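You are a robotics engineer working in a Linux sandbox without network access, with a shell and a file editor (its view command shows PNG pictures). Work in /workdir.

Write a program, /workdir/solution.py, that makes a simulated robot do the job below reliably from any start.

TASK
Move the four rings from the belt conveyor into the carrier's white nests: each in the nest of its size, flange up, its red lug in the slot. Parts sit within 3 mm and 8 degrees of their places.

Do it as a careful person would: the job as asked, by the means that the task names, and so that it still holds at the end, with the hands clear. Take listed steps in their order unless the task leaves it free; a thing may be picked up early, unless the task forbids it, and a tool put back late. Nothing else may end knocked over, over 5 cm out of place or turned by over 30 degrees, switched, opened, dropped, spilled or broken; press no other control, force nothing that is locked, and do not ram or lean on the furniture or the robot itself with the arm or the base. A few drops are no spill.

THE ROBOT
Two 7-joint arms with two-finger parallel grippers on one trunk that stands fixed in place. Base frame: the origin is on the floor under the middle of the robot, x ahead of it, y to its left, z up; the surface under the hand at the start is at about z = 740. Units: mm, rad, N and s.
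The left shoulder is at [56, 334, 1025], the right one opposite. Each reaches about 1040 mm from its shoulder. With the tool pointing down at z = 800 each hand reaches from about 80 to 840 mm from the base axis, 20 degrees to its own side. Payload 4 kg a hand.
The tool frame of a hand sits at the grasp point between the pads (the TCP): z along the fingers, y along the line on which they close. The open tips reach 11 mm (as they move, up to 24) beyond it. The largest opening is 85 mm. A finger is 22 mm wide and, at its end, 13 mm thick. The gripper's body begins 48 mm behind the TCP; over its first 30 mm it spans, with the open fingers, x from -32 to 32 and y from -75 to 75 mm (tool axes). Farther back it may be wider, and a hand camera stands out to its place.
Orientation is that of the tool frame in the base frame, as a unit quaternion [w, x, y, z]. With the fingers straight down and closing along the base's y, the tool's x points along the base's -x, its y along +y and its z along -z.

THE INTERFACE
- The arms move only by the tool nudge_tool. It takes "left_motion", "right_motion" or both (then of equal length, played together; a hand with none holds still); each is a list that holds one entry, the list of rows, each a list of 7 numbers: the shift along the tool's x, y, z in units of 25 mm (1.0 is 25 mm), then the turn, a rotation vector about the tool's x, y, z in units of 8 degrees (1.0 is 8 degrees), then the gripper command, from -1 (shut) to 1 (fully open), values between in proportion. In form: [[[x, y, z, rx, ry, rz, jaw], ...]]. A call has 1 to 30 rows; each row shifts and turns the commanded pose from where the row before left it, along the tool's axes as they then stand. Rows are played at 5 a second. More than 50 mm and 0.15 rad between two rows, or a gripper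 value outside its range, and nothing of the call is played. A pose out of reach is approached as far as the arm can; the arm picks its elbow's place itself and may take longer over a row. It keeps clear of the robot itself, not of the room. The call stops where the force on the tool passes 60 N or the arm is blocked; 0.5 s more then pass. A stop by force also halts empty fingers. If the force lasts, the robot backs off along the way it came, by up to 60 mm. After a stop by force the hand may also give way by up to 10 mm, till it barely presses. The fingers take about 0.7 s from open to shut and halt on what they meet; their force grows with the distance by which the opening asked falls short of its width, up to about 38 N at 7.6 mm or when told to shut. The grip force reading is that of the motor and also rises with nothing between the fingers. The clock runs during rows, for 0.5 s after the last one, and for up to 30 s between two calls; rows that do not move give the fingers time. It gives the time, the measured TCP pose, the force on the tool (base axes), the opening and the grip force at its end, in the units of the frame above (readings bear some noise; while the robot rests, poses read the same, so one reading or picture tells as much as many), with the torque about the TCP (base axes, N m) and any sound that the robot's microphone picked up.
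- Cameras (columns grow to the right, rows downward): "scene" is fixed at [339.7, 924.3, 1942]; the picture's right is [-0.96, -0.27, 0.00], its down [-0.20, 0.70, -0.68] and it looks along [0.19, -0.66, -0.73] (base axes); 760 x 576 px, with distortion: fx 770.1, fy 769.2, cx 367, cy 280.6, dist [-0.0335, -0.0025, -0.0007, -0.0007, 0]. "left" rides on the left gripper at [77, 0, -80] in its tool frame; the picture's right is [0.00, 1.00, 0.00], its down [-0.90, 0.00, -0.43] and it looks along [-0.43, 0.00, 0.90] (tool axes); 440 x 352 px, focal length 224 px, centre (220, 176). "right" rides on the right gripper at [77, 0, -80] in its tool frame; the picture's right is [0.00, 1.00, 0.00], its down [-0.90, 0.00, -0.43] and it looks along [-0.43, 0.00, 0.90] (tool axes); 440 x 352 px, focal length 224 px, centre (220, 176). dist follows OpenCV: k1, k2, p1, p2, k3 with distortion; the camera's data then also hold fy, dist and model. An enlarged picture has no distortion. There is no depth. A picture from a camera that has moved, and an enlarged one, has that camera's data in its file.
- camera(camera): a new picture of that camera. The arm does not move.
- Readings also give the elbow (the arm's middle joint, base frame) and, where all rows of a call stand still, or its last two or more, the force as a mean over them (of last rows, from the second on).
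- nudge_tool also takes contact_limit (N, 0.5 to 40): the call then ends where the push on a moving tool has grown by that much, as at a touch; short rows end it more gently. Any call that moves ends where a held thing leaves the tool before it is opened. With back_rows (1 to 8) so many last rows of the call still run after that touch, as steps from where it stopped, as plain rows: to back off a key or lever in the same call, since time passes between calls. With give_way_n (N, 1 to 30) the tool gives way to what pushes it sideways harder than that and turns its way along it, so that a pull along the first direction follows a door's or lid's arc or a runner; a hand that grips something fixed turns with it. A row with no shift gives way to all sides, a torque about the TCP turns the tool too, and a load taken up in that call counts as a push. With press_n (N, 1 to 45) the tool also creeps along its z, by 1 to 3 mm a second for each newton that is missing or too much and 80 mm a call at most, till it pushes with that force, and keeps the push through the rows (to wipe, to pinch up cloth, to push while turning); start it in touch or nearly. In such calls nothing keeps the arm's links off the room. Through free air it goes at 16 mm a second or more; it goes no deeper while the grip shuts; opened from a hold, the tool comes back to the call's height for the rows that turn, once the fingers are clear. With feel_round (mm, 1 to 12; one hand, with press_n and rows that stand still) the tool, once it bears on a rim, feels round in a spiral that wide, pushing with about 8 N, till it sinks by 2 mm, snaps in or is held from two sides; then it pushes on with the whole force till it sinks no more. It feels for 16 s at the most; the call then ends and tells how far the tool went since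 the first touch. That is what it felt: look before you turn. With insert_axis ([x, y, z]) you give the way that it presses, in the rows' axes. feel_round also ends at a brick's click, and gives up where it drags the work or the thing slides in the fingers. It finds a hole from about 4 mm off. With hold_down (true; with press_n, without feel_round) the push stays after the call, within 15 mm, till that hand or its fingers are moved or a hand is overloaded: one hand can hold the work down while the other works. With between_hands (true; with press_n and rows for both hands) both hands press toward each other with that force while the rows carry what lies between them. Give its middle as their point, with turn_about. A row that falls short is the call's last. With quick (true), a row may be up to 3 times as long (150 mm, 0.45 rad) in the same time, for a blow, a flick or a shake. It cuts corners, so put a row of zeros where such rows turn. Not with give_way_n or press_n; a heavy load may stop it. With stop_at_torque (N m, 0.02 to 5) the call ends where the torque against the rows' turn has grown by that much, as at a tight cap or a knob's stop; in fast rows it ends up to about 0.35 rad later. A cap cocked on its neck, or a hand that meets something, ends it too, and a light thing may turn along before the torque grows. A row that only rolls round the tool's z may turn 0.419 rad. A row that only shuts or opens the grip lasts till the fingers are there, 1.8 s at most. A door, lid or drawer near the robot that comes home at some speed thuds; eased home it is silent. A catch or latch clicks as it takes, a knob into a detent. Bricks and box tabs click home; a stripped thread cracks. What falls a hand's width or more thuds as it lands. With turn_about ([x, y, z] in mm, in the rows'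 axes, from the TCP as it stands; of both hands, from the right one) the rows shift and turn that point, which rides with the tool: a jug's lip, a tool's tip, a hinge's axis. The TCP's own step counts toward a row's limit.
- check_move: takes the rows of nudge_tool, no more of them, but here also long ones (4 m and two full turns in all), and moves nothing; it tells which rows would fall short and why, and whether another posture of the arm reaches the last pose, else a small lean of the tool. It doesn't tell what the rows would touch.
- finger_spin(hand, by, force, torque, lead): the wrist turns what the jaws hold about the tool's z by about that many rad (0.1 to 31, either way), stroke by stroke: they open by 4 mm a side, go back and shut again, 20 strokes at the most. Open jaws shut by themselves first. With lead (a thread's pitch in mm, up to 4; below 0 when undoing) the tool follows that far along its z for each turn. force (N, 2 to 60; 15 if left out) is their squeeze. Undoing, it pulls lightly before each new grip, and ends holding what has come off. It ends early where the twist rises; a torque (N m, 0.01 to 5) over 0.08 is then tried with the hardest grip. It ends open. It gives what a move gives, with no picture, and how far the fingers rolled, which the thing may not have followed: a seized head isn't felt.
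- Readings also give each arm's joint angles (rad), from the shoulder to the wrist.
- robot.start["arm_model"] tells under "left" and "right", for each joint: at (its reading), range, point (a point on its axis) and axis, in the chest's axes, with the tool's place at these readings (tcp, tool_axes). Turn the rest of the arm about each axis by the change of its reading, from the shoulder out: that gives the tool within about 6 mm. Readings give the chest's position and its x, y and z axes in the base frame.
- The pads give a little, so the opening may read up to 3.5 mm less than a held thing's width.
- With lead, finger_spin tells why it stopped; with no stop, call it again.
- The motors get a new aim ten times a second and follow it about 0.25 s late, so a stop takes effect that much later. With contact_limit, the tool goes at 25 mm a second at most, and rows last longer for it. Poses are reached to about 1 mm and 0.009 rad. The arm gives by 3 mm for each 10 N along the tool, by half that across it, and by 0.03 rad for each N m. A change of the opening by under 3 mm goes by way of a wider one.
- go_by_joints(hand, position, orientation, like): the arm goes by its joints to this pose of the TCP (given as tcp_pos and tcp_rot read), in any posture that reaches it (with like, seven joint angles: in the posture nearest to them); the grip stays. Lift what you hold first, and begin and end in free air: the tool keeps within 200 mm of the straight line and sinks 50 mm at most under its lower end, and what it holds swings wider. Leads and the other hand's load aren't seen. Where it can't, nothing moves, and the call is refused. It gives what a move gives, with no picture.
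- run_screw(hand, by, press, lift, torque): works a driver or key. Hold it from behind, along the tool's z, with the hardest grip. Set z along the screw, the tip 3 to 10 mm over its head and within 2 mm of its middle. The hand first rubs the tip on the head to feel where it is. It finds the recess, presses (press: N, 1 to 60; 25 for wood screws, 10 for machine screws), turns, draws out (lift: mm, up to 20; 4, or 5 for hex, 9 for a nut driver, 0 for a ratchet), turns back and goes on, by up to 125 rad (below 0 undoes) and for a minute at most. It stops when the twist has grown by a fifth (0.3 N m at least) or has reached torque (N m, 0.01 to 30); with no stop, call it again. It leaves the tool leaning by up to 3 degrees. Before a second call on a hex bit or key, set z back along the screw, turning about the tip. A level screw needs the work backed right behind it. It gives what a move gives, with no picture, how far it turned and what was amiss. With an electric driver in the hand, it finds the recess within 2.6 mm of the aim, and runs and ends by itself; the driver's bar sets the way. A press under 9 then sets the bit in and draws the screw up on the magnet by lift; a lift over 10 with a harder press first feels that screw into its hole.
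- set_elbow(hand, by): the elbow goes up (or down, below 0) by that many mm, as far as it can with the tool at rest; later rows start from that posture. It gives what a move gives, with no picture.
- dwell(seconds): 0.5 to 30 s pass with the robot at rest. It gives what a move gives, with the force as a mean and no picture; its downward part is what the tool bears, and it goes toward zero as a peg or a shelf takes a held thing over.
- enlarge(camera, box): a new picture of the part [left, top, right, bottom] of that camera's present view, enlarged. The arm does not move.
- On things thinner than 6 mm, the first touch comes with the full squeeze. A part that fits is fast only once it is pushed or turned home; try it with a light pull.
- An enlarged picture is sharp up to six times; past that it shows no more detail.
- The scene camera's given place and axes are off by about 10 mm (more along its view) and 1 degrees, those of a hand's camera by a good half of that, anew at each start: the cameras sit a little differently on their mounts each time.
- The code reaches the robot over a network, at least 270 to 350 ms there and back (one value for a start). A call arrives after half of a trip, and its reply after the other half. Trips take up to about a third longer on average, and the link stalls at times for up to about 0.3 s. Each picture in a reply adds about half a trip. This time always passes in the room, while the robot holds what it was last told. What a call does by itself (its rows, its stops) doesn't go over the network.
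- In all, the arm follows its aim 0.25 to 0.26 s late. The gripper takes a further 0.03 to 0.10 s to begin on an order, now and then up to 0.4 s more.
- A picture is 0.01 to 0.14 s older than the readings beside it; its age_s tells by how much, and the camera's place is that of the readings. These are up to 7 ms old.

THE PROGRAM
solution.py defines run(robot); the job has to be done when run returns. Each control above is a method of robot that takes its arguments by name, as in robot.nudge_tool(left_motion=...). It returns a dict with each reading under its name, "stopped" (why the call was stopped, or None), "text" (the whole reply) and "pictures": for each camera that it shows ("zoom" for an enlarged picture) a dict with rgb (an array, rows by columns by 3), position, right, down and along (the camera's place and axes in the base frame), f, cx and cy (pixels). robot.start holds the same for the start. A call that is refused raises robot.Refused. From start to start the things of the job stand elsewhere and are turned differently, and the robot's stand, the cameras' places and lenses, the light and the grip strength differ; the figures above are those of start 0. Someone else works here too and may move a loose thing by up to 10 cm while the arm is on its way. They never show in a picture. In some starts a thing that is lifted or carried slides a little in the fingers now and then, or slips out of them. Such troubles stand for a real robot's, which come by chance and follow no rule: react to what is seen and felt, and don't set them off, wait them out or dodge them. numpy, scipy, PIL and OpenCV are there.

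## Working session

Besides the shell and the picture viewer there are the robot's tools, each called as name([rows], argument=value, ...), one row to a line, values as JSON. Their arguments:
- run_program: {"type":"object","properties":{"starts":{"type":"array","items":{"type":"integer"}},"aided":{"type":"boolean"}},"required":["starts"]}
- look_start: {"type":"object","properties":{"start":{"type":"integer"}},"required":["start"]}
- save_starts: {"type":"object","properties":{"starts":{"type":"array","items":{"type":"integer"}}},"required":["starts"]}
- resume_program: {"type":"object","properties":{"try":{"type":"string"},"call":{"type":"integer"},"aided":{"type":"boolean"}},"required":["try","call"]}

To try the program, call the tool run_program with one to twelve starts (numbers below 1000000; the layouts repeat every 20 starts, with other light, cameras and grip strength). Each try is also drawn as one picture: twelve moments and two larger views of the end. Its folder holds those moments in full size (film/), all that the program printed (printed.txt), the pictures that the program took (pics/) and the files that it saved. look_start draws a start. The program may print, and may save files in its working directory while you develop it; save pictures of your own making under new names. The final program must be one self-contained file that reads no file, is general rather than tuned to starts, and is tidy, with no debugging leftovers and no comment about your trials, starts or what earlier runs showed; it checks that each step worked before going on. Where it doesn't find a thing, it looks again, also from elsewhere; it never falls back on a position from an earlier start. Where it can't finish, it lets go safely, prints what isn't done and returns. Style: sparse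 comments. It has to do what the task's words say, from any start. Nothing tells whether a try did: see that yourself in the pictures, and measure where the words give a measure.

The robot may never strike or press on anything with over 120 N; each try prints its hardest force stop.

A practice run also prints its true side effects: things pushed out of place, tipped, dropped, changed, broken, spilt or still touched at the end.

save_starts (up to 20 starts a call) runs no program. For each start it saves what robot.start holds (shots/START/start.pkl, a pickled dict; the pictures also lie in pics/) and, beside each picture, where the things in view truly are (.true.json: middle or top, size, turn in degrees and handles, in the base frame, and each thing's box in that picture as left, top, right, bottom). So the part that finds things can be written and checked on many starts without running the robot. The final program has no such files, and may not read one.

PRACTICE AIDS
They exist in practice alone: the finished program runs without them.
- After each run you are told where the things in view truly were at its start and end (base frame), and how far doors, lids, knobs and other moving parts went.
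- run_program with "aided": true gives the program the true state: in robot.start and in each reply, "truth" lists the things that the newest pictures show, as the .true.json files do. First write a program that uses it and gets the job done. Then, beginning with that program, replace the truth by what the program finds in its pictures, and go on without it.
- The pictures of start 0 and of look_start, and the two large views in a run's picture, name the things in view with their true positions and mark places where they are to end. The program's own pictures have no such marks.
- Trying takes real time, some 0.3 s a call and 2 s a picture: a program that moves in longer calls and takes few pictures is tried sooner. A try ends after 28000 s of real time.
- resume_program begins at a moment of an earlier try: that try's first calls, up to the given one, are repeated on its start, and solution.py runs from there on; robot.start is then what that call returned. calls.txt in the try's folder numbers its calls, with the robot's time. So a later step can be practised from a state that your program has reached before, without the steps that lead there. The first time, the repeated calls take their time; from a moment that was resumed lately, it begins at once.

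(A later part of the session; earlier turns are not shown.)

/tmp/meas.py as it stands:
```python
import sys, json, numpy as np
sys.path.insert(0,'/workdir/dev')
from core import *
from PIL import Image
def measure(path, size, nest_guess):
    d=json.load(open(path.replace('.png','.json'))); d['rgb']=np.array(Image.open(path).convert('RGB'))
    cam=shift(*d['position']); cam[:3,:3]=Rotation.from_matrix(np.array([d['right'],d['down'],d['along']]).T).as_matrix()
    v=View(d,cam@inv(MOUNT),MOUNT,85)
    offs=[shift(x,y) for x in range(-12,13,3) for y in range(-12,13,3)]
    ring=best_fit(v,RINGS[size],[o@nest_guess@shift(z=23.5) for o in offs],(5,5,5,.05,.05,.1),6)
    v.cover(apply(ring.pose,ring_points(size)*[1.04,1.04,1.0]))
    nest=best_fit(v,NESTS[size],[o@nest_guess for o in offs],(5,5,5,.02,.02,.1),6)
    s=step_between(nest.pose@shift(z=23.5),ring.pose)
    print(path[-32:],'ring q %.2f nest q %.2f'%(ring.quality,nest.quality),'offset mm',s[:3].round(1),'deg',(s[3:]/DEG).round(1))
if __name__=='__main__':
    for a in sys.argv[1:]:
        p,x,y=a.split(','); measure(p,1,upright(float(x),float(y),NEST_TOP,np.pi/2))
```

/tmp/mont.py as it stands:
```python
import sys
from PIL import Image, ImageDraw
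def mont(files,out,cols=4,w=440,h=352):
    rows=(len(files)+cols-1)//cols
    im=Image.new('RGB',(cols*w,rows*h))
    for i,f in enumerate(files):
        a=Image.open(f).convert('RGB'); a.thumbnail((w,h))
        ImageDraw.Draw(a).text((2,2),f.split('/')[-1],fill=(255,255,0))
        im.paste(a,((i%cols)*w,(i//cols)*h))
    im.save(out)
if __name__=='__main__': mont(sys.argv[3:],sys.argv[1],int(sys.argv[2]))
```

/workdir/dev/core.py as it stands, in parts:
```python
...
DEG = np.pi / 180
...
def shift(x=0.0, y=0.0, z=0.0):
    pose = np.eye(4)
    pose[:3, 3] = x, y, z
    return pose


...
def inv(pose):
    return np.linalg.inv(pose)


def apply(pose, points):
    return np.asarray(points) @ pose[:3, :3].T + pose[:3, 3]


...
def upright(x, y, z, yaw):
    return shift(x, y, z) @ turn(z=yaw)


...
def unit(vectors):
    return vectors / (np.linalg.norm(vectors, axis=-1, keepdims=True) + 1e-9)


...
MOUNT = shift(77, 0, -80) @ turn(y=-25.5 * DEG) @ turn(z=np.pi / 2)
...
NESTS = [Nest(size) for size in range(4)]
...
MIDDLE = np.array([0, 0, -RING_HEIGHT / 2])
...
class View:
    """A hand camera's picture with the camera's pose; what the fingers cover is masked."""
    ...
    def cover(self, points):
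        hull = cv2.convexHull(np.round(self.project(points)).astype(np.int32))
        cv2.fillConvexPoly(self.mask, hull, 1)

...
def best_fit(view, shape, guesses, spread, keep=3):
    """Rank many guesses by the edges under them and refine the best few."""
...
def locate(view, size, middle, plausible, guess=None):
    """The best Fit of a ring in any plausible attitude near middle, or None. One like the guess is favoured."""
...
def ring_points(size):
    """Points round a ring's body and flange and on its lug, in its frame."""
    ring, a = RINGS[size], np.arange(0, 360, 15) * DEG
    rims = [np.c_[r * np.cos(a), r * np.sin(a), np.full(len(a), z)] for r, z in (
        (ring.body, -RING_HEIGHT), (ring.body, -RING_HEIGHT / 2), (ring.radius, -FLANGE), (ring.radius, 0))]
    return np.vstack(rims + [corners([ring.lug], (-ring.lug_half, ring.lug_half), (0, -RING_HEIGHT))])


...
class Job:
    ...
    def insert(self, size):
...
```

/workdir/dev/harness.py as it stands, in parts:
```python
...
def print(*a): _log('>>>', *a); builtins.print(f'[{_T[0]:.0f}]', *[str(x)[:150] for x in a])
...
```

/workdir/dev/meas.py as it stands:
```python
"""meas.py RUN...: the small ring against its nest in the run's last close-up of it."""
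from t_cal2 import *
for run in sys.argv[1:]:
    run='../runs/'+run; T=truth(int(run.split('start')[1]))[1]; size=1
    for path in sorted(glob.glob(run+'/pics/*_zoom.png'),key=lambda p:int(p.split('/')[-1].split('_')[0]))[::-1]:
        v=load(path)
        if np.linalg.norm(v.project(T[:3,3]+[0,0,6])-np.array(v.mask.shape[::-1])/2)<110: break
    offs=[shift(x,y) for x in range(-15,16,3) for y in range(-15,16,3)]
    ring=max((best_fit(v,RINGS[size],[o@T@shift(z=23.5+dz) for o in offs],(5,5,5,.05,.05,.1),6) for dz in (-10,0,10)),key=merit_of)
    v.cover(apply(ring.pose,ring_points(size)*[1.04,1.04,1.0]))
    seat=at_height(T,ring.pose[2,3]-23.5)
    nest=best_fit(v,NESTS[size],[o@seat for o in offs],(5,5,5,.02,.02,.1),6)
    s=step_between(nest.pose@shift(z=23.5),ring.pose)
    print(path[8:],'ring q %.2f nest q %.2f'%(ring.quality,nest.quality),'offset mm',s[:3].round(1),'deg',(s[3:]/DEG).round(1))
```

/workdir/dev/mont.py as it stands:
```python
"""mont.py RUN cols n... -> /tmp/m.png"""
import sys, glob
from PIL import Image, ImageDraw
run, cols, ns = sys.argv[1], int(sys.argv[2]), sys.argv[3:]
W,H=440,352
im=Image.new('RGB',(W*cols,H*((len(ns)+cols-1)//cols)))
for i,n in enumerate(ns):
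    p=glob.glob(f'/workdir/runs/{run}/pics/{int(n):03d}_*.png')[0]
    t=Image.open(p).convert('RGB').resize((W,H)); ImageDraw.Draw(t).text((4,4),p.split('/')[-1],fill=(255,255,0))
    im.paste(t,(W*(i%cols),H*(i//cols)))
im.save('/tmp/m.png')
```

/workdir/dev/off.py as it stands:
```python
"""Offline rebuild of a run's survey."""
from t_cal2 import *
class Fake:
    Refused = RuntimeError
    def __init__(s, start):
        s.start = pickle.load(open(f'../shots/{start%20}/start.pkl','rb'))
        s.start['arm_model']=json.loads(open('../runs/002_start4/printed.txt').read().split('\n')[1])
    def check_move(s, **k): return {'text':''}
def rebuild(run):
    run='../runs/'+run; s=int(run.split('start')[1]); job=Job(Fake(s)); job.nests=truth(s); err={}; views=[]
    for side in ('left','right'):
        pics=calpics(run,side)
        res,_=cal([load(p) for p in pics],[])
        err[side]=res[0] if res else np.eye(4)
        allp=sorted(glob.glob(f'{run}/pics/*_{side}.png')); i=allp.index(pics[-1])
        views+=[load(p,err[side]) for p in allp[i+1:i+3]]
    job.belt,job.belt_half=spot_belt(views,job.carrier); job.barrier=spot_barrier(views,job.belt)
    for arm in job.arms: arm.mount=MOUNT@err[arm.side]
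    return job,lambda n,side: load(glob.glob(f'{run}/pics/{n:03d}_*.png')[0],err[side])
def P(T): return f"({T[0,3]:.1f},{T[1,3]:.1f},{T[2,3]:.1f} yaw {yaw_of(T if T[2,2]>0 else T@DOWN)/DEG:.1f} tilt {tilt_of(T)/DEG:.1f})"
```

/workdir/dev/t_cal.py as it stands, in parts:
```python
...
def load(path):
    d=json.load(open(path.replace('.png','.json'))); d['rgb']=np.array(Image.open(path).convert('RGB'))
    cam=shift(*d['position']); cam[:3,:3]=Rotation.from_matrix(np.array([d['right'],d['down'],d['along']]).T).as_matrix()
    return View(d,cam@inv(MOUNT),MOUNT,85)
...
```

```bash
cd /workdir/dev; python3 meas.py 046_start900; n=$(ls ../runs/046_start900/pics | grep png | tail -6 | cut -c1-3 | sed 's/^0*//'); python3 mont.py 046_start900 3 $n
```

```text
046_start900/pics/162_zoom.png ring q 0.79 nest q 0.48 offset mm [-0.7 -0.5 -1. ] deg [-0.1  0.   2.7]
```

View /tmp/m.png

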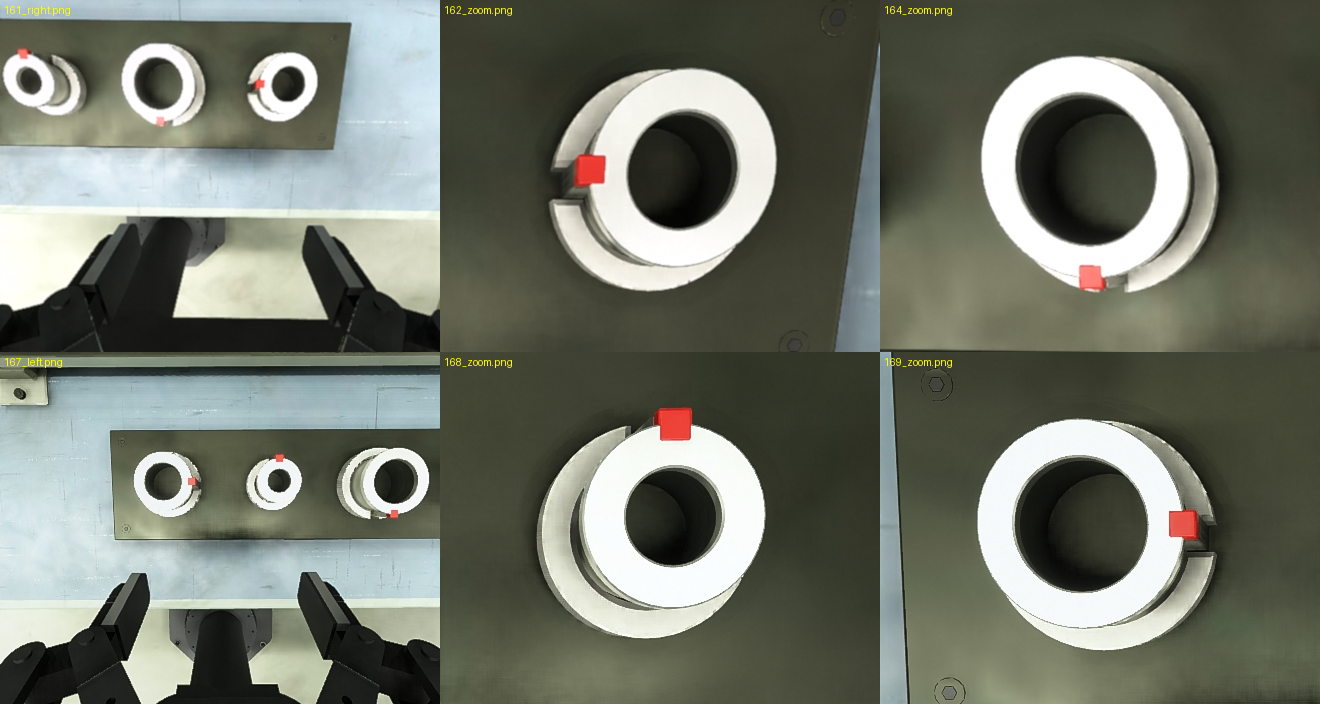

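```bash
cd /workdir/dev; cat > /tmp/a.py <<'E'
import sys; sys.path.insert(0,'/workdir/dev')
from off import *
job,pic=rebuild('042_start808')
for n,size in ((117,2),(119,2),(151,2),(153,2)):
    w=pic(n,'left')
    p=glob.glob(f'../runs/042_start808/pics/{n}_zoom.png')[0]
    d=json.load(open(p.replace('png','json'))); d['rgb']=np.array(Image.open(p).convert('RGB'))
    v=View(d,w.tool,inv(w.tool)@w.pose,49)
    guess=upright(555,200,v.tool[2,3]-6,-90*DEG)
    fit=locate(v,size,apply(guess,MIDDLE),lambda p:True,guess); hold=inv(fit.pose)@v.tool
    v.cover(apply(fit.pose, ring_points(size) * [1.06, 1.06, 1.03]))
    guesses = [job.nests[size] @ shift(x, y) for x, y in itertools.product((-3, 0, 3), repeat=2)]
    nest = best_fit(v, NESTS[size], guesses, (3, 3, 1.5, 0.005, 0.005, 0.02))
    print(n,'view angle',np.arccos(unit((hold@MOUNT)[:3,3])[2])/DEG,'gap',fit.pose[2,3]-34-nest.pose[2,3],'nest q',round(nest.quality,2),P(nest.pose),P(fit.pose))
E
python3 /tmp/a.py
```

```text
117 view angle 24.028048064194707 gap 17.215956036800094 nest q 0.33 (555.4,199.9,761.4 yaw -89.9 tilt 0.1) (554.1,200.2,812.6 yaw -89.7 tilt 0.7)
119 view angle 26.604228278994555 gap 6.1027888275833675 nest q 0.0 (555.0,200.0,762.5 yaw -90.0 tilt 0.0) (556.0,198.9,802.6 yaw -90.9 tilt 2.4)
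151 view angle 42.402679329392114 gap 18.913915409045558 nest q 0.65 (555.5,199.9,762.2 yaw -90.1 tilt 0.1) (555.2,199.7,815.1 yaw -89.7 tilt 0.2)
153 view angle 42.48462382473816 gap 4.346490674890674 nest q 0.52 (553.8,200.0,761.2 yaw -89.8 tilt 0.1) (554.3,198.8,799.6 yaw -90.6 tilt 0.1)
```

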